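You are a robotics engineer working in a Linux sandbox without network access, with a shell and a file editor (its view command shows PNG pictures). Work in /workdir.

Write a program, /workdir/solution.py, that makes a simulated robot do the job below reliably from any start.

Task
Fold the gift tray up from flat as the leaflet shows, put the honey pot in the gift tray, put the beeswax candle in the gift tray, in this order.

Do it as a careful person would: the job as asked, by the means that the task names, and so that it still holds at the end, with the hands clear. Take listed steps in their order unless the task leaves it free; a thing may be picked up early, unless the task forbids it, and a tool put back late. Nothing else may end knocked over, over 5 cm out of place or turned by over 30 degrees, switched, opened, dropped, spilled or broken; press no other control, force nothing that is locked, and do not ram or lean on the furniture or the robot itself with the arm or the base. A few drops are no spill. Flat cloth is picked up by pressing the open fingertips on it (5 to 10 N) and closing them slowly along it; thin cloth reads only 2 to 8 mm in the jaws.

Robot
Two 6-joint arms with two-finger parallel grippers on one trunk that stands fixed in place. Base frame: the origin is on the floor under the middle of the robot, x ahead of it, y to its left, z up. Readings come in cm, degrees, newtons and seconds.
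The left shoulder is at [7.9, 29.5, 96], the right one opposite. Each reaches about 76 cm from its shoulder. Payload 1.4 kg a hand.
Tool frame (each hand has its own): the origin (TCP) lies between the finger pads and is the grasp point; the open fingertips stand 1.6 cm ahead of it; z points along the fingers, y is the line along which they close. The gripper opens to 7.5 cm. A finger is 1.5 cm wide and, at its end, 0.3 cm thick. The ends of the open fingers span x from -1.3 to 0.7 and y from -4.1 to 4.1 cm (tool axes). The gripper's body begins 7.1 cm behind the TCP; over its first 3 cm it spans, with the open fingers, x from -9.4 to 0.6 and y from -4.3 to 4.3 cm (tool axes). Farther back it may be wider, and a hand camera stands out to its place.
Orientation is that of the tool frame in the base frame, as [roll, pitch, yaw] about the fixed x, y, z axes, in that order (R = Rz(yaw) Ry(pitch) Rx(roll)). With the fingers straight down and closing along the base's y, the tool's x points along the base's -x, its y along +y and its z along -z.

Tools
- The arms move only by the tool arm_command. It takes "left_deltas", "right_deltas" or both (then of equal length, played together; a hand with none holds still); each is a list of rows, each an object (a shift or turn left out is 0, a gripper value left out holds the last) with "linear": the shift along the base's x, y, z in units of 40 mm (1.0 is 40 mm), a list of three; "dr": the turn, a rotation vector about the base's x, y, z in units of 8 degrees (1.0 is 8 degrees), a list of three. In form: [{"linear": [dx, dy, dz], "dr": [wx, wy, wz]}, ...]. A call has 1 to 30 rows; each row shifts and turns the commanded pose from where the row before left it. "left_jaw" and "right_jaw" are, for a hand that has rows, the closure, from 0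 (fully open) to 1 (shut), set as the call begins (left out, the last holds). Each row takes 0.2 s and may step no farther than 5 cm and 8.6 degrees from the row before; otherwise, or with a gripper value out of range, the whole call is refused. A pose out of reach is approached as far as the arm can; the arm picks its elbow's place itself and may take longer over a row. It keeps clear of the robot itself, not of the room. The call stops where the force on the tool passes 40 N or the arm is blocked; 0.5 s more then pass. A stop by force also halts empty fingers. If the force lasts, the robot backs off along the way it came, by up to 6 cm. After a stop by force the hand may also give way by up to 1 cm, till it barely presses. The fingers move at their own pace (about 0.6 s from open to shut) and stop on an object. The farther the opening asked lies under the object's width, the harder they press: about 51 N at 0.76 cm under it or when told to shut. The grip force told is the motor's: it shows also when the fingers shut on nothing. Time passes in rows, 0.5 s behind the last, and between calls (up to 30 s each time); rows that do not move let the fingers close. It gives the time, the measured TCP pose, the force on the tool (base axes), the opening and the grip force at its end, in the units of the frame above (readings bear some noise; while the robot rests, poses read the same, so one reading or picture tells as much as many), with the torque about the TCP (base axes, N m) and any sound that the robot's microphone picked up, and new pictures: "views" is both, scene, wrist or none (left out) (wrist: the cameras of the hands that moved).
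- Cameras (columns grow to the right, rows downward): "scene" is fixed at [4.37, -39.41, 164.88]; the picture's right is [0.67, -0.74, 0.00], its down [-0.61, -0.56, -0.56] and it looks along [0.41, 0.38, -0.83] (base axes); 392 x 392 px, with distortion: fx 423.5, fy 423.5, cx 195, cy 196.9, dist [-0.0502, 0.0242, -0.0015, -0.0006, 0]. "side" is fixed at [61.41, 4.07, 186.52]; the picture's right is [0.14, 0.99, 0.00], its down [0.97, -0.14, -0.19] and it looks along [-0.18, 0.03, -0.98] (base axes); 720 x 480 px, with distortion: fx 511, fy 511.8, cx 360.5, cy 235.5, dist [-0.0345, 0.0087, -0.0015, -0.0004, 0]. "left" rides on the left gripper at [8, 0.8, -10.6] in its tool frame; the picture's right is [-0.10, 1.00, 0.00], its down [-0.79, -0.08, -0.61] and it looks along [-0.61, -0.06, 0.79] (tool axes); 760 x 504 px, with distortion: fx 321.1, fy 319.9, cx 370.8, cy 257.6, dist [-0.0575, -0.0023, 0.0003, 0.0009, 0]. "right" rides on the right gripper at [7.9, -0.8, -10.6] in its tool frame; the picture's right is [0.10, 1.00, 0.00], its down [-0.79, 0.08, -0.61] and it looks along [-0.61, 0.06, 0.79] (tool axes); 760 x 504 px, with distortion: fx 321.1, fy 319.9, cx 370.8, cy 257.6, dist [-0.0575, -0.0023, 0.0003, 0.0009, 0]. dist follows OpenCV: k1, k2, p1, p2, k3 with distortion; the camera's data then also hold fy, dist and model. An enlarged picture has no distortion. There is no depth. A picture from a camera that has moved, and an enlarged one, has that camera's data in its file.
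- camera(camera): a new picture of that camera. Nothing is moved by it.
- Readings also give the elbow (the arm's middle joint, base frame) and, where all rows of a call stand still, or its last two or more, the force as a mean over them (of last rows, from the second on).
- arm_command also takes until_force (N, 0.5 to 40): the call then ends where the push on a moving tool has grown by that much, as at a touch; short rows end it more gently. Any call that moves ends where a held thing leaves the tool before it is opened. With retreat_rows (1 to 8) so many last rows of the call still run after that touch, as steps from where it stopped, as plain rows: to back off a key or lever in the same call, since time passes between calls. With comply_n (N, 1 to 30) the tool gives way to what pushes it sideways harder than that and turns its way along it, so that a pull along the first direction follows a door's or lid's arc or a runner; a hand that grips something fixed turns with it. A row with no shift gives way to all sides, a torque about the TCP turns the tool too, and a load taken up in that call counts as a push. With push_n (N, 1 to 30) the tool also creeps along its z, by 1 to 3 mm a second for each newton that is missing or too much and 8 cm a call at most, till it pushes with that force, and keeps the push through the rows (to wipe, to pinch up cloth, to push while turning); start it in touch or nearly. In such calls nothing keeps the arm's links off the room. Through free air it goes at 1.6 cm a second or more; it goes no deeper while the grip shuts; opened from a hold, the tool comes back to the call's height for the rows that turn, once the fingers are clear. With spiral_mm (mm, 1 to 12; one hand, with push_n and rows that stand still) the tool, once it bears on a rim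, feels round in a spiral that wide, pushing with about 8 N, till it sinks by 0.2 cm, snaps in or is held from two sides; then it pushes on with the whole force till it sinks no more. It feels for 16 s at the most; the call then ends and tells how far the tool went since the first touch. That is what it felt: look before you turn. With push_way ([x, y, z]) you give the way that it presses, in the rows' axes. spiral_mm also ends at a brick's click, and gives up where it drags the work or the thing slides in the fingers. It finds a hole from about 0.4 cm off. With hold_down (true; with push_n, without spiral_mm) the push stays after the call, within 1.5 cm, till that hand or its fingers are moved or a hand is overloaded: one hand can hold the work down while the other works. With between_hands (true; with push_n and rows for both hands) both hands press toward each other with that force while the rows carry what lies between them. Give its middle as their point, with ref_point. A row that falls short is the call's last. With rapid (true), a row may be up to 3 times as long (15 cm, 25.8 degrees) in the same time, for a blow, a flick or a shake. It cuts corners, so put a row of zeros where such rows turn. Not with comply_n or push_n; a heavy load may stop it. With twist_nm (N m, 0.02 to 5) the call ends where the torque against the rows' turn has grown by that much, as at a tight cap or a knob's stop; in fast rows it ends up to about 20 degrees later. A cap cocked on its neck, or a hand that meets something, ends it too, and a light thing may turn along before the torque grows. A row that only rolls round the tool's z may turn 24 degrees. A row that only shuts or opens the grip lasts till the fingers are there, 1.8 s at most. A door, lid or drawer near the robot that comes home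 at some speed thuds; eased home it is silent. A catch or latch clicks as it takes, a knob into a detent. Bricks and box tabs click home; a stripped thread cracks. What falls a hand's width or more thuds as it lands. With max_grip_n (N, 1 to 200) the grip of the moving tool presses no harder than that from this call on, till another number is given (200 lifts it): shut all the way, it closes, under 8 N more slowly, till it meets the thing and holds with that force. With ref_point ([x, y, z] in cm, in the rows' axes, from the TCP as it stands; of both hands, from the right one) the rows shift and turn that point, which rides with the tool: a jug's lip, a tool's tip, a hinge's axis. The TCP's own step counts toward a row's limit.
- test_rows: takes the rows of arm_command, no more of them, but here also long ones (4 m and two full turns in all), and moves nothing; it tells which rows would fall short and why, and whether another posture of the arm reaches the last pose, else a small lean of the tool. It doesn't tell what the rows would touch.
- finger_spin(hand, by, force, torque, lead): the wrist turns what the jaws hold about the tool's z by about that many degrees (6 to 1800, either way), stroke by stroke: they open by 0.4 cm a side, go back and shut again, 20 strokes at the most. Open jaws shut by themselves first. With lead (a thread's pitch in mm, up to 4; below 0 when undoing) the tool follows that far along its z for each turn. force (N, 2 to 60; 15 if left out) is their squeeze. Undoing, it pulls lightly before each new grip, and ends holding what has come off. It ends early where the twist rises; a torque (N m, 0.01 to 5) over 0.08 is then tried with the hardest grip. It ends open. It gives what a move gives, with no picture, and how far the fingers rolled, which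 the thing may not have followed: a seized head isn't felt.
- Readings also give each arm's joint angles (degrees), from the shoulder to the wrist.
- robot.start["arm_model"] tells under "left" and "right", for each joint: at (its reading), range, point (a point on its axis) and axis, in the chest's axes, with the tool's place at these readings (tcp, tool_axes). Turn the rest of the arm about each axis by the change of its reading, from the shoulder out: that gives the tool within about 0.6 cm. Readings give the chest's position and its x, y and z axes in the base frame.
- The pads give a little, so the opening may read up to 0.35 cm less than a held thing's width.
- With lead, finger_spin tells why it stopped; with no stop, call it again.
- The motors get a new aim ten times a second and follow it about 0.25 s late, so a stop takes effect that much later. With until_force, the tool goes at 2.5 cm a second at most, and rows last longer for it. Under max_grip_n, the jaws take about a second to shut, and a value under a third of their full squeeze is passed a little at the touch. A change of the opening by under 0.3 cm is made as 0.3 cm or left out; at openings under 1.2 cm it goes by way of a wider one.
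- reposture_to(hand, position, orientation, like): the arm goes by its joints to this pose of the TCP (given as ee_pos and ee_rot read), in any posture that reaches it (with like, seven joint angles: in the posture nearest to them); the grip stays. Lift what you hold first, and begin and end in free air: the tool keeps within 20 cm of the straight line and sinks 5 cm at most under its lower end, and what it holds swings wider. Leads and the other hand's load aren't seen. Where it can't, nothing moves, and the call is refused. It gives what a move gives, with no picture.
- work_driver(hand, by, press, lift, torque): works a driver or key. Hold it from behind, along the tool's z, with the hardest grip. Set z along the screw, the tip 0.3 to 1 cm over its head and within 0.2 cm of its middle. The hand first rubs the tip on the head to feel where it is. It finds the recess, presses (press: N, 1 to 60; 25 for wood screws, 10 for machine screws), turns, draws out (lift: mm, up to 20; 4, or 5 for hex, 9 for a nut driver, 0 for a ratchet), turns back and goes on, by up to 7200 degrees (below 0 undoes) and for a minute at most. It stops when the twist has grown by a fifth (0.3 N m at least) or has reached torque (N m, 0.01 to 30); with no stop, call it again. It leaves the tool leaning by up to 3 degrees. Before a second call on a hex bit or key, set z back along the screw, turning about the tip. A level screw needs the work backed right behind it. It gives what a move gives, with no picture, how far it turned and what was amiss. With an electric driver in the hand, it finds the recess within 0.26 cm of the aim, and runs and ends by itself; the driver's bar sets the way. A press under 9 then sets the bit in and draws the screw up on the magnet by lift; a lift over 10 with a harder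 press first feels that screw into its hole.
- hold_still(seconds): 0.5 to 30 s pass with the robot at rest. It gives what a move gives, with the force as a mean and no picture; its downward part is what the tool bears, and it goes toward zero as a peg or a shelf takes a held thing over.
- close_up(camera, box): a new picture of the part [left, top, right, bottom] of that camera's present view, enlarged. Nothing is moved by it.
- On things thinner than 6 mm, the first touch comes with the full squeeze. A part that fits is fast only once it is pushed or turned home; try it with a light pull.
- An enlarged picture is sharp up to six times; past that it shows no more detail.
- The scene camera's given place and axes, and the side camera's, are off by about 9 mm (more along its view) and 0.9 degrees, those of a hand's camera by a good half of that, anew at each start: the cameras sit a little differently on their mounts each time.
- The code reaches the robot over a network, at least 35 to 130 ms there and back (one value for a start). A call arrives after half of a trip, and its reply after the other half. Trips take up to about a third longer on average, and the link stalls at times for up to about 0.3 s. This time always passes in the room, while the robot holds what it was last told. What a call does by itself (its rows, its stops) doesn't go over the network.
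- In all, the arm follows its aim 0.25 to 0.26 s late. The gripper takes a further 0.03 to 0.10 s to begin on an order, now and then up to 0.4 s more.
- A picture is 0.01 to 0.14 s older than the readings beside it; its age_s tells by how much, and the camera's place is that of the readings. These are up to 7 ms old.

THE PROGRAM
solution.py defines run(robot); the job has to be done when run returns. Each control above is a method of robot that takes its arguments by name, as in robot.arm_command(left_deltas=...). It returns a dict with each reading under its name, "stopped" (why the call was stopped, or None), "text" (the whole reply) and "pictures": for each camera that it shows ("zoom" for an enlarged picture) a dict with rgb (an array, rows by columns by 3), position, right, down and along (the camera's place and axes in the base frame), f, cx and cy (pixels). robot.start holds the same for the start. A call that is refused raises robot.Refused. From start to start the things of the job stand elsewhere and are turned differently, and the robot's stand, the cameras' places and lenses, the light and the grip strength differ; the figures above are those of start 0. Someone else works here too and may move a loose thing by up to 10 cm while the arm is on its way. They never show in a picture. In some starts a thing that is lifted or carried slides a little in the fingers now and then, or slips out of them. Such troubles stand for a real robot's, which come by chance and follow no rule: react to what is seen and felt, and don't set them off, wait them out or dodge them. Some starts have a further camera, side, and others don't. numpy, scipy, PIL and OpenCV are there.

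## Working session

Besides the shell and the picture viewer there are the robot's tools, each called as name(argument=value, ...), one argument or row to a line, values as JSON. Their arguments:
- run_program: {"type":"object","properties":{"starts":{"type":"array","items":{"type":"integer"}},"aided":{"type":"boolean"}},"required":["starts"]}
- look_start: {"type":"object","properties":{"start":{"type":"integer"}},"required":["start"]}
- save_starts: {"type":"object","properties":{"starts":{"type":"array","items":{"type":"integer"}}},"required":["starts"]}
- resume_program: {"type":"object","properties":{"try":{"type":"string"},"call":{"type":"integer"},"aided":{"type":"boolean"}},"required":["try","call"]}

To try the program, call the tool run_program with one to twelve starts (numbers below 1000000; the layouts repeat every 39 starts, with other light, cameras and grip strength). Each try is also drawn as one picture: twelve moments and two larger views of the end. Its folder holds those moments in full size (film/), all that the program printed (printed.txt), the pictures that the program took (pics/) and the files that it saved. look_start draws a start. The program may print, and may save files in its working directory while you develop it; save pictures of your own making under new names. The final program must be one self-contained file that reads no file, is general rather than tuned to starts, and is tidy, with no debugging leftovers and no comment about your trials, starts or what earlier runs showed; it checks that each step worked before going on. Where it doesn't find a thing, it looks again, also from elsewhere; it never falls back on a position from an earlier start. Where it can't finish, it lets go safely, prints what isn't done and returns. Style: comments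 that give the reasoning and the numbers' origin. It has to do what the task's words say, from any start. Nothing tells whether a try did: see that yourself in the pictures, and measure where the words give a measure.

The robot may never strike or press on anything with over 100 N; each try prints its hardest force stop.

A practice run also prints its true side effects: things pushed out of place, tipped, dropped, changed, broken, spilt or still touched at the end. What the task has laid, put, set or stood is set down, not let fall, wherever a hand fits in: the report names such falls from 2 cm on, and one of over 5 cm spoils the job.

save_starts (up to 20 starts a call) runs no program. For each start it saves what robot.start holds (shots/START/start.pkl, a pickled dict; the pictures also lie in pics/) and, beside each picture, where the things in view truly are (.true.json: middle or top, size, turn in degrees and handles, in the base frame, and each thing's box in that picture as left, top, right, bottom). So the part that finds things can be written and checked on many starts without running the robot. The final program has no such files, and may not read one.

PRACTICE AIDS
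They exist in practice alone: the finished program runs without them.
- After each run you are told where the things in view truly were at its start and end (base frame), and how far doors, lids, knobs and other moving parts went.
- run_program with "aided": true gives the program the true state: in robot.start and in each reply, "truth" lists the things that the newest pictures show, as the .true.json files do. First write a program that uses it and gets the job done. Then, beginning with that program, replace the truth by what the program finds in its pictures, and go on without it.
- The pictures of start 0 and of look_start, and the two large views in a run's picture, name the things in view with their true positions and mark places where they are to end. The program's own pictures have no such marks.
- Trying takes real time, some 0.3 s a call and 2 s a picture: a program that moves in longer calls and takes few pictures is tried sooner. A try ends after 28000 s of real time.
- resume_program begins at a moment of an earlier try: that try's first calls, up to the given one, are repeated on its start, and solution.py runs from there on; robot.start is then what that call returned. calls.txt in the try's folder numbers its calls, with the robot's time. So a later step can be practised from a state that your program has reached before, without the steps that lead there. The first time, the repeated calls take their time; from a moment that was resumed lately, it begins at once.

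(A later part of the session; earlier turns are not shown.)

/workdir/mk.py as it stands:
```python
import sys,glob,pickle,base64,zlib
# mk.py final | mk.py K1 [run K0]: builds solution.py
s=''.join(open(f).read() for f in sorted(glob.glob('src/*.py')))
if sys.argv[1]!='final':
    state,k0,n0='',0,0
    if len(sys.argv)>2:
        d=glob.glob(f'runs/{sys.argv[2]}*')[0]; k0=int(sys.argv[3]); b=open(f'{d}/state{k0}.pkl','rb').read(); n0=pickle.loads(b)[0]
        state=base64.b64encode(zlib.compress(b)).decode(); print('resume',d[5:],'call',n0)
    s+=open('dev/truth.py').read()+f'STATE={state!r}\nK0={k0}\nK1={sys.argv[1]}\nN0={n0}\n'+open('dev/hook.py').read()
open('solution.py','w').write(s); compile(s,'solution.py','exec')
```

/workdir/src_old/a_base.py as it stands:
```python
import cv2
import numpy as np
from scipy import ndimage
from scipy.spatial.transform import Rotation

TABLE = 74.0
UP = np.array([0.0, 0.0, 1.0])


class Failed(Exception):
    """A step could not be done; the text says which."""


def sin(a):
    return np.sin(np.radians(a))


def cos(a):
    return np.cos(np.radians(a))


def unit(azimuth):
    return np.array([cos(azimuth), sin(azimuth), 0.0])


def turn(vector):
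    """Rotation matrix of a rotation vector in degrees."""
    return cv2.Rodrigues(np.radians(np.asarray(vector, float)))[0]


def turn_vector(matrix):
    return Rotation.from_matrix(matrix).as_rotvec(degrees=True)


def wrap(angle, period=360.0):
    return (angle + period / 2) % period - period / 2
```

```bash
cd /workdir && ls && wc -l src/*.py dev/hook.py mk.py && cat src/a_base.py src/b_model.py
```

```text
cal.pkl
dev
edges.py
geo.py
last.sh
layouts.npy
m_scene.png
m_side.png
mk.py
mont.py
out.txt
pics
rect.png
rect.py
runs
shots
solution.py
src
src_old
start0
summ.py
t.py
t10.py
t11.py
t12.py
t2.py
t3.py
t4.py
t5.py
t6.py
t7.py
t8.py
t9.py
txt.py
v.png
   49 src/a_base.py
  132 src/b_model.py
  144 src/c_arm.py
  327 src/d_see.py
  188 src/e_move.py
  110 src/f_job.py
   74 dev/hook.py
   10 mk.py
 1034 total
import itertools

import cv2
import numpy as np
from scipy import ndimage
from scipy.spatial.transform import Rotation

# Lengths are in cm, angles in degrees, forces in N. TABLE is the top's nominal height: the
# calibration shifts each arm's frame until the flat blank lies at it.
TABLE = 74.0
FORWARD, LEFT, UP = np.eye(3)
SIGNS = (1, -1)


class Failed(Exception):
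    """A step could not be done; the text says why."""


def sin(a):
    return np.sin(np.radians(a))


def cos(a):
    return np.cos(np.radians(a))


def angle_of(x, y):
    return np.degrees(np.arctan2(y, x))


def unit(azimuth):
    return np.array([cos(azimuth), sin(azimuth), 0.0])


def turn(vector):
    """Rotation matrix of a rotation vector in degrees."""
    return cv2.Rodrigues(np.radians(np.asarray(vector, float)))[0]


def turn_vector(matrix):
    return Rotation.from_matrix(matrix).as_rotvec(degrees=True)


def wrap(angle, period=360.0):
    return (angle + period / 2) % period - period / 2


def length(vector):
    return np.linalg.norm(vector, axis=-1)


# ---------------------------------------------------------------- the tray's shape

# The blank as measured flat, in cm from the floor's middle: u runs along it, v across it.
CARD = 0.3
WALL_HINGE, WALL_EDGE = 5.65, 11.0
EAR_HINGE = 8.49
OUTER_HINGE, TOP_HINGE, INNER_HINGE, INNER_EDGE = 8.83, 14.14, 14.81, 20.0


def make_panels():
    """name -> (parent, hinge point, hinge axis, outline, cut edges as runs of corners)."""
    floor = [(8.8, 5.65), (-8.8, 5.65), (-8.8, -5.65), (8.8, -5.65)]
    panels = {"floor": (None, None, None, floor, [])}
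    for s in SIGNS:
        wall = [(8.58, s * WALL_HINGE), (8.58, s * WALL_EDGE), (-8.58, s * WALL_EDGE), (-8.58, s * WALL_HINGE)]
        panels["wall", s] = ("floor", (0, s * WALL_HINGE), (s, 0), wall, [wall[1:3]])
        for e in SIGNS:
            ear = [(e * u, s * v) for u, v in ((8.58, 10.78), (11.3, 10.6), (13.8, 9.25), (13.8, 6.35),
                                               (13.45, 6.0), (8.58, 6.0))]
            panels["ear", e, s] = (("wall", s), (e * EAR_HINGE, 0), (0, -e), ear, [ear])
    for e in SIGNS:
        parent = "floor"
        for name, u0, u1, v0, v1 in (("outer", OUTER_HINGE, TOP_HINGE, 5.8, 5.8),
                                     ("top", TOP_HINGE, INNER_HINGE, 5.4, 5.4),
                                     ("inner", INNER_HINGE, INNER_EDGE, 5.35, 5.13)):
            box = [(e * u0, v0), (e * u1, v1), (e * u1, -v1), (e * u0, -v0)]
            cuts = [] if name == "top" else [box[:2], box[2:]]
            if name == "inner":
                cuts += [[(e * u, v0), (e * u, v1)] for u, v0, v1 in (
                    (u1, -1.8, 1.8), (u1, 4.2, 5.1), (u1, -4.2, -5.1), (20.33, 2.2, 3.8), (20.33, -2.2, -3.8))]
            panels[name, e] = (parent, (e * u0, 0), (0, -e), box, cuts)
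            parent = (name, e)
    return panels


PANELS = make_panels()
HINGES = [name for name in PANELS if name != "floor"]


def make_edge_points(spacing=0.45):
    """Points along every cut edge and floor slot: panel number, place, direction out of the card."""
    number, place, outward = [], [], []

    def add(k, a, b, inside):
        a, b = np.array(a), np.array(b)
        length = np.linalg.norm(b - a)
        normal = np.array([b[1] - a[1], a[0] - b[0]]) / length
        normal *= np.sign(normal @ (a - inside))
        count = int(length / spacing)
        for t in (np.arange(count) + 0.5) / max(count, 1):
            number.append(k)
            place.append([*(a + t * (b - a)), 0.0])
            outward.append([*normal, 0.0])

    for k, (_, _, _, outline, cuts) in enumerate(PANELS.values()):
        for run in cuts:
            for a, b in zip(run, run[1:]):
                add(k, a, b, np.mean(outline, 0))
    for e in SIGNS:
        for s in SIGNS:
            add(0, (e * 8.0, s * 1.9), (e * 8.0, s * 4.1), np.zeros(2))
            add(0, (e * 8.0, s * 1.8), (e * 8.46, s * 1.8), np.zeros(2))
            add(0, (e * 8.0, s * 4.17), (e * 8.46, s * 4.17), np.array([0, s * 9.0]))
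    return np.array(number), np.array(place), np.array(outward)


EDGE_PANEL, EDGE_PLACE, EDGE_OUT = make_edge_points()


class Tray:
    """The tray's state as one vector: middle (3), lean (2), direction of u (1), then each crease's angle."""

    def __init__(self, state):
        self.state = state

    @property
    def middle(self):
        return self.state[:3].copy()

    @property
    def yaw(self):
        return self.state[5]

    @property
    def axes(self):
        return turn([*self.state[3:5], 0]) @ turn(self.yaw * UP)

    def __getitem__(self, hinge):
        return self.state[6 + HINGES.index(hinge)]

    def __setitem__(self, hinge, angle):
        self.state[6 + HINGES.index(hinge)] = angle

    def copy(self):
        return Tray(self.state.copy())

    def at(self, u, v, z=0.0):
        """A point of the base frame; z counts from the floor's underside."""
        return self.state[:3] + self.axes @ [u, v, z]

    def local(self, point):
        return (point - self.state[:3]) @ self.axes

    def move(self, vector=np.zeros(3), about=np.zeros(3), shift=np.zeros(3)):
        """Turns the whole tray about a point, then shifts it."""
        axes = turn(vector) @ self.axes
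        self.state[:3] = about + turn(vector) @ (self.state[:3] - about) + shift
        lean = np.cross(UP, axes[:, 2]) / np.sinc(np.arccos(min(axes[2, 2], 1.0)) / np.pi)
        self.state[3:5] = np.degrees(lean[:2])
        self.state[5] = angle_of(*(turn(-np.degrees(lean)) @ axes)[:2, 0])
        return self

    def lay(self):
        self.state[2:5] = TABLE, 0.0, 0.0
        return self

    def frames(self):
        """Each panel's rotation and shift, from the flat blank's middle plane into the base frame."""
        frames = {"floor": (self.axes, self.at(0, 0, CARD / 2))}
        for name, angle in zip(HINGES, self.state[6:]):
            parent, point, axis = PANELS[name][:3]
            point, fold = np.array([*point, 0.0]), turn(np.array([*axis, 0.0]) * angle)
            rotation, shift = frames[parent]
            frames[name] = (rotation @ fold, shift + rotation @ (point - fold @ point))
        return np.array([r for r, _ in frames.values()]), np.array([t for _, t in frames.values()])

    def outlines(self):
        """The corners of every panel in the base frame."""
        return [np.c_[panel[3], np.zeros(len(panel[3]))] @ rotation.T + shift
                for rotation, shift, panel in zip(*self.frames(), PANELS.values())]
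```

```bash
cd /workdir && cat src/c_arm.py
```

```text
# ---------------------------------------------------------------- the arms

DOWN = np.diag([-1.0, 1.0, -1.0])
TIP = np.array([0.3, 0.0, 1.6])
# Link lengths and ranges are those of the robot's arm_model, whose third joint never moves.
SHOULDER, WRIST = np.array([6.0, 30.0, 96.0]), np.array([4.4, 0.0, 16.63])
UPPER_ARM, FOREARM, FOREARM_BEND, HAND_LINK = 26.4, 25.224, 13.76, 7.4
RANGES = np.array([[-148, 173], [-88, 118], [FOREARM_BEND, 175], [-88, 88], [2, 178], [-118, 118]])
# Each joint is a spring (N m per degree) behind dry friction, which leaves it this many degrees short.
STIFFNESS = np.radians([80, 80, 80, 10, 10, 10])
LAG = np.array([0.35, 1.4, 1.0, 1.0, 1.0, 1.2])


class Pose:
    """The point between the fingertips, the tool's axes, and the force to press with there."""

    def __init__(self, point, axes, force=np.zeros(3)):
        self.point, self.axes, self.force = np.array(point, float), axes, np.array(force, float)

    def moved(self, shift):
        return Pose(self.point + shift, self.axes)

    def turned(self, vector, about):
        rotation = turn(vector)
        return Pose(about + rotation @ (self.point - about), rotation @ self.axes)

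    def back(self, distance):
        return self.moved(-distance * self.axes[:, 2])

    def pressing(self, force):
        return Pose(self.point, self.axes, force)

    def towards(self, other, part):
        return Pose(self.point + part * (other.point - self.point),
                    turn(part * turn_vector(other.axes @ self.axes.T)) @ self.axes,
                    self.force + part * (other.force - self.force))


def pointing(camera, tilt=0.0, way=0.0):
    """Tool axes with the camera at one azimuth and the fingers tilted from straight down toward another."""
    return turn(tilt * unit(way - 90)) @ turn((camera - 180) * UP) @ DOWN


def forward(side, joints):
    """TCP and tool axes for six joint angles."""
    swing, pitch = turn(-side * joints[0] * UP), sum(joints[1:4]) - 180
    links = np.array([joints[1], joints[1] + joints[2] - FOREARM_BEND, pitch + 180])
    reach = np.array([UPPER_ARM, FOREARM, HAND_LINK])
    axes = swing @ turn(pitch * LEFT) @ turn(side * (joints[4] - 90) * FORWARD) @ turn(side * joints[5] * UP) @ DOWN
    wrist = SHOULDER * [1, side, 1] + swing @ [2 + reach @ sin(links), 0, reach @ cos(links)]
    return wrist + axes @ WRIST, axes


def inverse(side, tcp, axes):
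    """Joint angles for tool poses (any number at once), and how many degrees they keep from their limits."""
    wrist = tcp - axes @ WRIST - SHOULDER * [1, side, 1]
    swing = angle_of(wrist[..., 0], wrist[..., 1])
    rows = np.moveaxis(axes @ DOWN, (-2, -1), (0, 1))
    outward, across = cos(swing) * rows[0] + sin(swing) * rows[1], cos(swing) * rows[1] - sin(swing) * rows[0]
    pitch = angle_of(rows[2, 2], outward[2])
    r = length(wrist[..., :2]) - 2 + HAND_LINK * sin(pitch)
    z = wrist[..., 2] + HAND_LINK * cos(pitch)
    span = np.hypot(r, z)
    elbow = np.degrees(np.arccos(np.clip((span ** 2 - UPPER_ARM ** 2 - FOREARM ** 2) / (2 * UPPER_ARM * FOREARM), -1, 1)))
    lift = angle_of(z, r) - angle_of(UPPER_ARM + FOREARM * cos(elbow), FOREARM * sin(elbow))
    elbow = elbow + FOREARM_BEND
    joints = np.stack([-side * swing, lift, elbow, pitch + 180 - lift - elbow,
                       90 - side * np.degrees(np.arcsin(np.clip(across[2], -1, 1))),
                       side * angle_of(across[1], across[0])], -1)
    # Near full stretch the elbow's angle says little, so each cm of reach left counts as 5 degrees.
    spare = np.minimum(joints - RANGES[:, 0], RANGES[:, 1] - joints).min(-1)
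    return joints, np.minimum(spare, 5 * (UPPER_ARM + FOREARM - span))


class Arm:
    """One arm: its calibration, what it was last told, and the commands that bring it to a pose."""

    def __init__(self, name, side, reply):
        self.name, self.side = name, side
        # Camera shift (3) and turn (3) on the hand, joint offsets (6), shift of the whole arm (3).
        self.error = np.zeros(15)
        self.read(reply)
        self.adopt(self.measured)
        picture = reply["pictures"][name]
        tcp, axes = forward(side, self.measured)
        self.mount = (picture["position"] - tcp) @ axes, np.array([picture[k] for k in ("right", "down", "along")]) @ axes

    def read(self, reply):
        axes = Rotation.from_euler("xyz", reply[self.name + "_ee_rot"], degrees=True).as_matrix()
        self.measured = inverse(self.side, np.array(reply[self.name + "_ee_pos"], float), axes)[0]
        self.gap = reply[self.name + "_finger_gap"]

    def adopt(self, joints):
        """Takes these joint angles as what the robot now holds as its command."""
        self.planned, self.sent = joints.copy(), forward(self.side, joints)
        self.way, self.force = np.zeros(6), np.zeros(3)

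    def true_pose(self, joints, error=None):
        error = self.error if error is None else error
        tcp, axes = forward(self.side, joints + error[6:12])
        return Pose(tcp + error[12:] + axes @ TIP, axes)

    @property
    def pose(self):
        return self.true_pose(self.measured)

    @property
    def aim(self):
        return self.true_pose(self.planned).pressing(self.force)

    def solve(self, points, axes):
        joints, spare = inverse(self.side, points - axes @ TIP - self.error[12:], axes)
        return joints - self.error[6:12], spare

    def joints_in(self, view):
        """The joint readings at which a picture of this hand's camera was taken."""
        axes = view.axes.T @ self.mount[1]
        return inverse(self.side, view.position - axes @ self.mount[0], axes)[0]

    def place_camera(self, view, hand, error):
        view.position = hand.point + hand.axes @ (self.mount[0] + error[:3] - TIP)
        view.axes = self.mount[1] @ (hand.axes @ turn(error[3:6])).T

    def command(self, pose):
        """The TCP pose to ask for: ahead by each joint's lag, and by the spring travel that gives the force."""
        joints, spare = self.solve(pose.point, pose.axes)
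        if spare < 0:
            raise Failed(f"the {self.name} hand cannot reach")
        self.way = np.clip(self.way + (joints - self.planned) / 0.1, -1, 1)
        self.planned, self.force = joints, pose.force
        ahead = joints + LAG * self.way
        if pose.force.any():
            here = self.true_pose(joints).point
            levers = np.array([self.true_pose(joints + step).point - here for step in 0.01 * np.eye(6)])
            ahead += levers / np.radians(0.01) / 100 @ pose.force / STIFFNESS
        return forward(self.side, ahead)


def row(start, end, part=1.0):
    """One row of arm_command: that part of the way between two TCP poses, in its units of 4 cm and 8 degrees."""
    return {"linear": (part * (end[0] - start[0]) / 4).tolist(),
            "dr": (part * turn_vector(end[1] @ start[1].T) / 8).tolist()}
```

```bash
cd /workdir && cat src/d_see.py
```

```text
# ---------------------------------------------------------------- seeing

class View:
    """One picture with its camera; the camera's pose may be corrected by a fit."""

    def __init__(self, picture):
        self.rgb = np.asarray(picture["rgb"])
        self.position = np.array(picture["position"], float)
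        self.axes = np.array([picture["right"], picture["down"], picture["along"]], float)
        self.focal = np.array([picture["f"], picture.get("fy", picture["f"])], float)
        self.centre = np.array([picture["cx"], picture["cy"]], float)
        self.dist = picture.get("dist", [0.0] * 5)
        red, green, blue = cv2.split(cv2.GaussianBlur(self.rgb.astype(np.float32), (0, 0), 0.7))
        # Green against blue is 0.6 to 0.9 on the yellow card, lit or shaded, and under 0.35 on wood.
        self.yellow = (green - blue) / (green + blue + 16)
        dark = (np.maximum(red, green) < 62) & (self.yellow < 0.42)
        # Broad dark areas are the robot's hands; the card's dark cut edges are too thin to count.
        self.hidden = cv2.dilate(cv2.morphologyEx(dark.astype(np.uint8), cv2.MORPH_OPEN, np.ones((9, 9))),
                                 np.ones((7, 7))).astype(np.float32)
        # +1 where the picture is yellow, -1 where it is not, 0 where a hand is in the way.
        self.vote = np.clip((self.yellow - 0.4) / 0.1, -1, 1) * (1 - self.hidden)

    def project(self, points):
        local = (np.asarray(points, float) - self.position) @ self.axes.T
        depth = np.maximum(local[..., 2], 1e-3)
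        x, y = local[..., 0] / depth, local[..., 1] / depth
        k1, k2, p1, p2, k3 = self.dist
        r = np.minimum(x * x + y * y, 3.0)
        gain = 1 + k1 * r + k2 * r * r + k3 * r ** 3
        bent = np.stack([x * gain + 2 * p1 * x * y + p2 * (r + 2 * x * x),
                         y * gain + p1 * (r + 2 * y * y) + 2 * p2 * x * y], -1)
        return np.clip(bent * self.focal + self.centre, -1e4, 1e4)

    def ground(self, pixel, height):
        """Where the ray through a pixel meets a level plane."""
        lens = np.array([[self.focal[0], 0, self.centre[0]], [0, self.focal[1], self.centre[1]], [0, 0, 1]])
        ray = np.r_[cv2.undistortPoints(np.array([[pixel]], float), lens, np.array(self.dist))[0, 0], 1] @ self.axes
        return self.position + ray * (height - self.position[2]) / min(ray[2], -1e-3)

    def sample(self, image, pixels, outside=0.0):
        pixels = pixels.astype(np.float32)
        return cv2.remap(image, pixels[..., 0], pixels[..., 1], cv2.INTER_LINEAR,
                         borderMode=cv2.BORDER_CONSTANT, borderValue=outside)


def face_edges(tray, eye):
    """Edge points on the faces that are turned to the eye, and their outward directions."""
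    rotations, shifts = tray.frames()
    rotation = rotations[EDGE_PANEL]
    points = np.einsum("nij,nj->ni", rotation, EDGE_PLACE) + shifts[EDGE_PANEL]
    normal = rotation[:, :, 2]
    side = np.sign(np.einsum("ni,ni->n", eye - points, normal))
    return points + normal * side[:, None] * CARD / 2, np.einsum("nij,nj->ni", rotation, EDGE_OUT)


def covered(tray, eye, points, own=None):
    """Whether a panel (other than each point's own) lies between the eye and the points."""
    hit = np.zeros(len(points), bool)
    for k, (rotation, shift, panel) in enumerate(zip(*tray.frames(), PANELS.values())):
        a, b = (eye - shift) @ rotation, (points - shift) @ rotation
        t = a[2] / np.where(abs(a[2] - b[:, 2]) < 1e-9, 1e-9, a[2] - b[:, 2])
        cross = a[:2] + t[:, None] * (b[:, :2] - a[:2])
        outline = np.array(panel[3])
        edge = np.roll(outline, -1, 0) - outline
        offset = cross[:, None] - outline
        area = edge[:, 0] * offset[..., 1] - edge[:, 1] * offset[..., 0]
        inside = (area >= 0).all(1) | (area <= 0).all(1)
        hit |= inside & (t > 0) & (t < 1) & (True if own is None else own != k)
    return hit


def match_edges(view, tray, reach):
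    """Looks across each visible model edge, up to reach pixels, for where the yellow ends.

    Returns which points were looked at, which were found, where, and the direction looked along.
    """
    points, outward = face_edges(tray, view.position)
    pixels = view.project(points)
    across = view.project(points + 0.05 * outward) - pixels
    along = view.project(points + 0.05 * np.cross(tray.frames()[0][EDGE_PANEL][:, :, 2], outward)) - pixels
    normal = along[:, ::-1] * [1, -1] / (np.linalg.norm(along, axis=1, keepdims=True) + 1e-9)
    spread = np.einsum("ni,ni->n", normal, across)
    normal *= np.sign(spread)[:, None]
    # A face seen nearly edge-on (under 2.5 px per cm) shows too little yellow. An edge with more
    # card behind it shows only where its brown cut face is turned to the camera.
    to_eye = view.position - points
    to_eye /= np.linalg.norm(to_eye, axis=1, keepdims=True)
    behind = covered(tray, view.position, view.position + 3 * (points + 0.3 * outward - view.position), EDGE_PANEL)
    usable = (abs(spread) > 0.125) & ~covered(tray, view.position, points - 0.15 * outward, EDGE_PANEL)
    usable &= ~behind | (np.einsum("ni,ni->n", outward, to_eye) > 0.3) | (EDGE_PANEL == 0)
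    usable &= view.sample(view.hidden, pixels[None], 1.0)[0] < 0.5
    steps = np.arange(-reach - 3, reach + 4)
    line = pixels[:, None] + steps[None, :, None] * normal[:, None]
    profile = view.sample(view.yellow, line)
    inner = (profile[:, :-6] + profile[:, 1:-5] + profile[:, 2:-4]) / 3
    drop = inner - (profile[:, 4:-2] + profile[:, 5:-1]) / 2
    drop[(inner < 0.45) | (view.sample(view.hidden, line, 1.0)[:, 3:-3] > 0.5)] = 0
    weight = np.minimum(drop, 0.35) * np.exp(-0.5 * (steps[3:-3] / reach) ** 2) + 0.1 * drop
    peak = (drop >= np.roll(drop, 1, 1)) & (drop >= np.roll(drop, -1, 1))
    peak[:, [0, -1]] = False
    best = np.argmax(weight * peak, 1)
    rows = np.arange(len(best))
    found = usable & peak[rows, best] & (drop[rows, best] > 0.17)
    before, here, after = (drop[rows, np.clip(best + k, 0, 2 * reach)] for k in (-1, 0, 1))
    fine = np.clip(0.5 * (before - after) / np.minimum(before - 2 * here + after, -1e-6), -0.5, 0.5)
    return usable, found, pixels + (best - reach + fine)[:, None] * normal, normal


def search(views, tray, span, step, yaw_span, yaw_step):
    """The tray shifted and turned on a grid to where its outline best parts yellow from the rest."""
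    probes = []
    for view in views:
        points, outward = (a[EDGE_PANEL > 0][::3] for a in face_edges(tray, view.position))
        outside = points + max(0.6, step / 2) * outward
        outside = outside[~covered(tray, view.position, view.position + 3 * (outside - view.position))]
        inside = points - max(0.6, step / 2) * outward
        probes.append((np.r_[inside, outside] - tray.middle, np.r_[np.ones(len(inside)), -np.ones(len(outside))]))
    steps = step * np.arange(-round(span / step), round(span / step) + 1)
    shifts = np.array([[x, y, 0] for x in steps for y in steps])
    yaws = yaw_step * np.arange(-round(yaw_span / yaw_step), round(yaw_span / yaw_step) + 1)
    score = np.array([sum(view.sample(view.vote, view.project((tray.middle + shifts)[:, None]
                                                               + points @ turn(yaw * UP).T)) @ signs
                          for view, (points, signs) in zip(views, probes)) for yaw in yaws])
    # Among equal scores the nearest place wins.
    score = score - 0.3 * length(shifts) / step - 0.3 * abs(yaws)[:, None] / yaw_step
    yaw, shift = np.unravel_index(score.argmax(), score.shape)
    return tray.copy().move(yaws[yaw] * UP, tray.middle, shifts[shift])


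def find_fingertips(views, guesses):
    """The two open fingertips: the top of what stays dark in all of one hand's pictures, near each guess."""
    bright = cv2.GaussianBlur(np.max([view.rgb.max(2) for view in views], 0).astype(np.float32), (0, 0), 0.6)
    tips = []
    for left, top in guesses.astype(int) - 45:
        patch = cv2.resize(bright[top:top + 130, left:left + 90], None, fx=3, fy=3)
        dark = cv2.morphologyEx((patch < np.percentile(patch, [8, 70]).mean()).astype(np.uint8),
                                cv2.MORPH_OPEN, np.ones((7, 7)))
        labels = ndimage.label(dark)[0]
        rows, columns = np.nonzero(labels == np.bincount(labels[-1], minlength=2)[1:].argmax() + 1)
        if len(rows) == 0 or rows.min() == 0:
            return None
        tips.append([left + (columns[rows < rows.min() + 6].mean() - 1) / 3, top + (rows.min() - 1) / 3])
    return np.array(tips)


def find_table_edge(views, y):
    """x of the table's front edge at y: the longest straight step from dark to the table's pale wood."""
    xs, ys = np.arange(5, 50, 0.1), np.arange(-30, 30, 0.5)
    best = (0.0, None)
    for slope in np.arange(-0.06, 0.061, 0.01):
        grid = np.stack(np.broadcast_arrays(xs[:, None] + slope * ys, y + ys, TABLE), -1)
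        support = np.zeros(len(xs) - 6)
        for view in views:
            pixels = view.project(grid)
            blue = view.sample(view.rgb[..., 2].astype(np.float32), pixels, np.nan)
            yellow = view.sample(view.yellow, pixels) > 0.55
            wood = np.percentile(view.rgb[..., 2], 80)
            step = np.clip((blue[6:] - blue[:-6]) / wood, 0, 0.6) * (blue[6:] > 0.5 * wood)
            support += np.nansum(step * ~yellow[:-6], 1)
        support = ndimage.gaussian_filter1d(support, 2.0)
        best = max(best, (support.max(), xs[3 + support.argmax()]), key=lambda pair: pair[0])
    # A full step of 0.6 along 12 cm is the least that counts.
    return best[1] if best[0] > 0.6 * 24 else None


# Radius against height of the two things, as measured in pictures.
SHAPES = {"honey pot": np.array([[2.55, 0.1], [2.6, 4.9], [2.55, 6.5]]),
          "beeswax candle": np.array([[2.2, 0.1], [2.3, 1.0], [2.15, 2.0], [1.8, 3.0], [1.25, 4.0], [0.5, 4.7]])}


def outline_score(view, shape, feet, offset, tray=None):
    """For each foot point, how much more deeply coloured it is just inside the thing's outline than outside."""
    red, green, blue = cv2.split(view.rgb.astype(np.float32))
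    colour = np.clip(((red - blue) / (red + blue + 16) - 0.3) / 0.3, 0, 1)
    usable = 1 - view.hidden
    for corners in tray.outlines() if tray else []:
        if ((corners - view.position) @ view.axes[2]).min() > 1:
            hull = cv2.convexHull(view.project(corners).astype(np.int32))
            cv2.polylines(cv2.fillConvexPoly(usable, hull, 0), [hull], True, 0, 9)
    ray = feet + 3 * UP - view.position
    level = np.cross(ray, UP)
    rising = np.cross(level, ray)
    around = np.arange(0, 360, 12)[:, None, None]
    normal = cos(around) * level / length(level)[:, None] + sin(around) * rising / length(rising)[:, None]
    flat = length(normal[..., :2])[..., None] + 1e-6
    radius, height = shape[(flat * shape[:, 0] + normal[..., 2:] * shape[:, 1]).argmax(-1)].transpose(2, 0, 1)
    rim = feet + radius[..., None] * normal * [1, 1, 0] / flat + height[..., None] * UP
    inside, outside = view.project(rim - offset * normal), view.project(rim + offset * normal)
    seen = view.sample(usable, inside) * view.sample(usable, outside)
    return (seen * (view.sample(colour, inside) - view.sample(colour, outside))).mean(0)


def orangeness(view, foot):
    """How far the reddest part of what stands there leans to red: honey is above 0.22, wax and card below."""
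    points = foot + np.mgrid[-1.5:1.6:0.5, -1.5:1.6:0.5, 0.5:4.6:0.5].reshape(3, -1).T
    red, green, blue = view.sample(view.rgb.astype(np.float32), view.project(points)[None])[0].T
    deep = (red - blue) / (red + blue + 16) > 0.5
    return np.percentile(((red - green) / (red + green + 1))[deep], 85) if deep.sum() > 60 else np.nan


def find_thing(name, sights, low, high):
    """The foot of a thing that stands between two corners on the table, from (view, tray) pairs, or None."""
    shape = SHAPES[name]
    feet = np.mgrid[low[0]:high[0], low[1]:high[1], TABLE:TABLE + 1].reshape(3, -1).T
    scores = np.array([outline_score(view, shape, feet, 0.8, tray) for view, tray in sights])
    # The leaflet's yellow drawings stand off the table, so no two views agree on a place for them.
    total = scores.sum(0)
    for _ in range(6):
        best = total.argmax()
        if scores[:, best].max() > 0.35:
            clear = [view for (view, _), score in zip(sights, scores[:, best]) if score > 0.7 * scores[:, best].max()]
            hues = [hue for hue in (orangeness(view, feet[best]) for view in clear) if not np.isnan(hue)]
            if hues and (np.median(hues) > 0.22) == (name == "honey pot"):
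                near = feet[best] + np.mgrid[-1.5:1.55:0.1, -1.5:1.55:0.1, 0:1].reshape(3, -1).T
                return near[sum(outline_score(view, shape, near, 0.25, tray) for view, tray in sights).argmax()]
        total[length(feet - feet[best]) < 6] = -1
    return None


class Tracker:
    """A Kalman filter over both arms' calibration and the tray, fed with the card's edges in hand pictures.

    The hands truly lie some degrees and millimetres from their readings. Constant joint offsets,
    a shift of the arm and the camera's seat explain that to about 1 mm and 0.4 degrees.
    """

    ARM_SPREAD = np.r_[[0.5] * 3, [0.4] * 3, [1.0, 1.0, 1.0, 1.5, 1.5, 2.0], [0.7] * 3]
    # The corner of each open finger that its camera sees as the tip, in tool axes from the TCP.
    FINGERTIPS = np.array([[0.72, -3.92, 1.55], [0.72, 3.92, 1.55]])

    def __init__(self, arms):
        self.arms = arms
        self.tray = Tray(np.r_[42.0, 0.0, TABLE, np.zeros(3 + len(HINGES))])
        self.spread = np.diag(np.r_[self.ARM_SPREAD, self.ARM_SPREAD, np.full(len(self.tray.state), 0.2)] ** 2)
        self.doubt(10, 30)

    def reset(self, index, spread):
        self.spread[index, :] = self.spread[:, index] = 0
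        self.spread[index, index] = spread ** 2

    def doubt(self, shift, yaw, lean=0.0, folds=None):
        """Says how far off the tray's state may be now that it was handled; without lean it lies on the table."""
        for k, spread in enumerate([shift, shift, shift if lean else 0.03, lean + 0.15, lean + 0.15, yaw]):
            self.reset(30 + k, spread)
        for hinge, spread in (folds or {}).items():
            self.reset(36 + HINGES.index(hinge), spread)

    def deviation(self, hinge):
        return np.sqrt(np.diag(self.spread)[36 + HINGES.index(hinge)])

    def part(self, arm):
        return slice(0, 15) if arm is self.arms[0] else slice(15, 30)

    def store(self, state, spread):
        for arm in self.arms:
            arm.error = state[self.part(arm)].copy()
        self.tray.state[:] = state[30:48]
        self.spread = spread[:48, :48].copy()

    def seat_camera(self, arm, views):
        """Finds how the camera sits on its hand from where it sees the open fingertips."""
        view, state = views[0], np.r_[self.arms[0].error, self.arms[1].error, self.tray.state]

        def tips(x):
            arm.place_camera(view, Pose(TIP, np.eye(3)), x[self.part(arm)])
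            return view.project(self.FINGERTIPS).ravel()

        joints, guess = arm.joints_in(view), tips(state)
        slope = np.array([tips(state + step) - guess for step in 0.01 * np.eye(48)]).T / 0.01
        arm.place_camera(view, arm.true_pose(joints, np.zeros(15)), np.zeros(15))
        seen = find_fingertips(views, guess.reshape(2, 2))
        if seen is None:
            return False
        miss = seen.ravel() - guess
        weight = np.linalg.inv(slope @ self.spread @ slope.T + 1.5 ** 2 * np.eye(4))
        if miss @ weight @ miss > 25:
            return False
        gain = self.spread @ slope.T @ weight
        self.store(state + gain @ miss, self.spread - gain @ slope @ self.spread)
        return True

    def fit(self, arm, view, joints, span=1.5, yaw_span=6.0, loaded=False):
        """Corrects the state from one picture and the camera's pose in it; False if the tray doesn't fit."""
        # The last six numbers are this one picture's unexplained hand pose, which grows under load.
        wobble = np.repeat([0.4, 1.2] if loaded else [0.12, 0.4], 3)
        prior = np.r_[self.arms[0].error, self.arms[1].error, self.tray.state, np.zeros(6)]
        spread = np.diag(np.r_[np.zeros(48), wobble ** 2])
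        spread[:48, :48] = self.spread
        precision = np.linalg.inv(spread)

        def model(x):
            hand = arm.true_pose(joints, x[self.part(arm)])
            arm.place_camera(view, hand.turned(x[51:], hand.point).moved(x[48:51]), x[self.part(arm)])
            return Tray(x[30:48])

        def misses(x):
            points = face_edges(model(x), eye)[0][found]
            return np.einsum("ni,ni->n", view.project(points) - pixels[found], normals[found])

        state = prior.copy()
        tray = model(state)
        if span > 3:
            tray = search([view], tray, span, 1.5, yaw_span, 5.0)
        state[30:48] = search([view], tray, min(span, 2.0), 0.5, min(yaw_span, 6.0), 2.0).state
        free = np.r_[np.arange(48)[self.part(arm)], 30:54]
        for reach in (16, 16, 10, 6, 4):
            usable, found, pixels, normals = match_edges(view, model(state), reach)
            eye = view.position
            if found.sum() < 25:
                break
            miss, slope = misses(state), np.zeros((found.sum(), len(state)))
            slope[:, free] = np.array([misses(state + step) - miss for step in 0.01 * np.eye(54)[free]]).T / 0.01
            start, left = state, miss
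            for _ in range(4):
                weighted = slope.T / (reach / 3) ** 2 / (1 + (4 * left / reach) ** 2)
                spread = np.linalg.inv(precision + weighted @ slope)
                state = prior + spread @ weighted @ (slope @ (start - prior) - miss)
                left = miss + slope @ (state - start)
        usable, found, pixels, normals = match_edges(view, model(state), 3)
        self.quality = usable.sum(), found.sum(), (state - prior) @ precision @ (state - prior)
        if found.sum() < max(25, 0.55 * usable.sum()) or self.quality[2] > 70:
            model(prior)
            return False
        self.store(state, spread)
        return True
```

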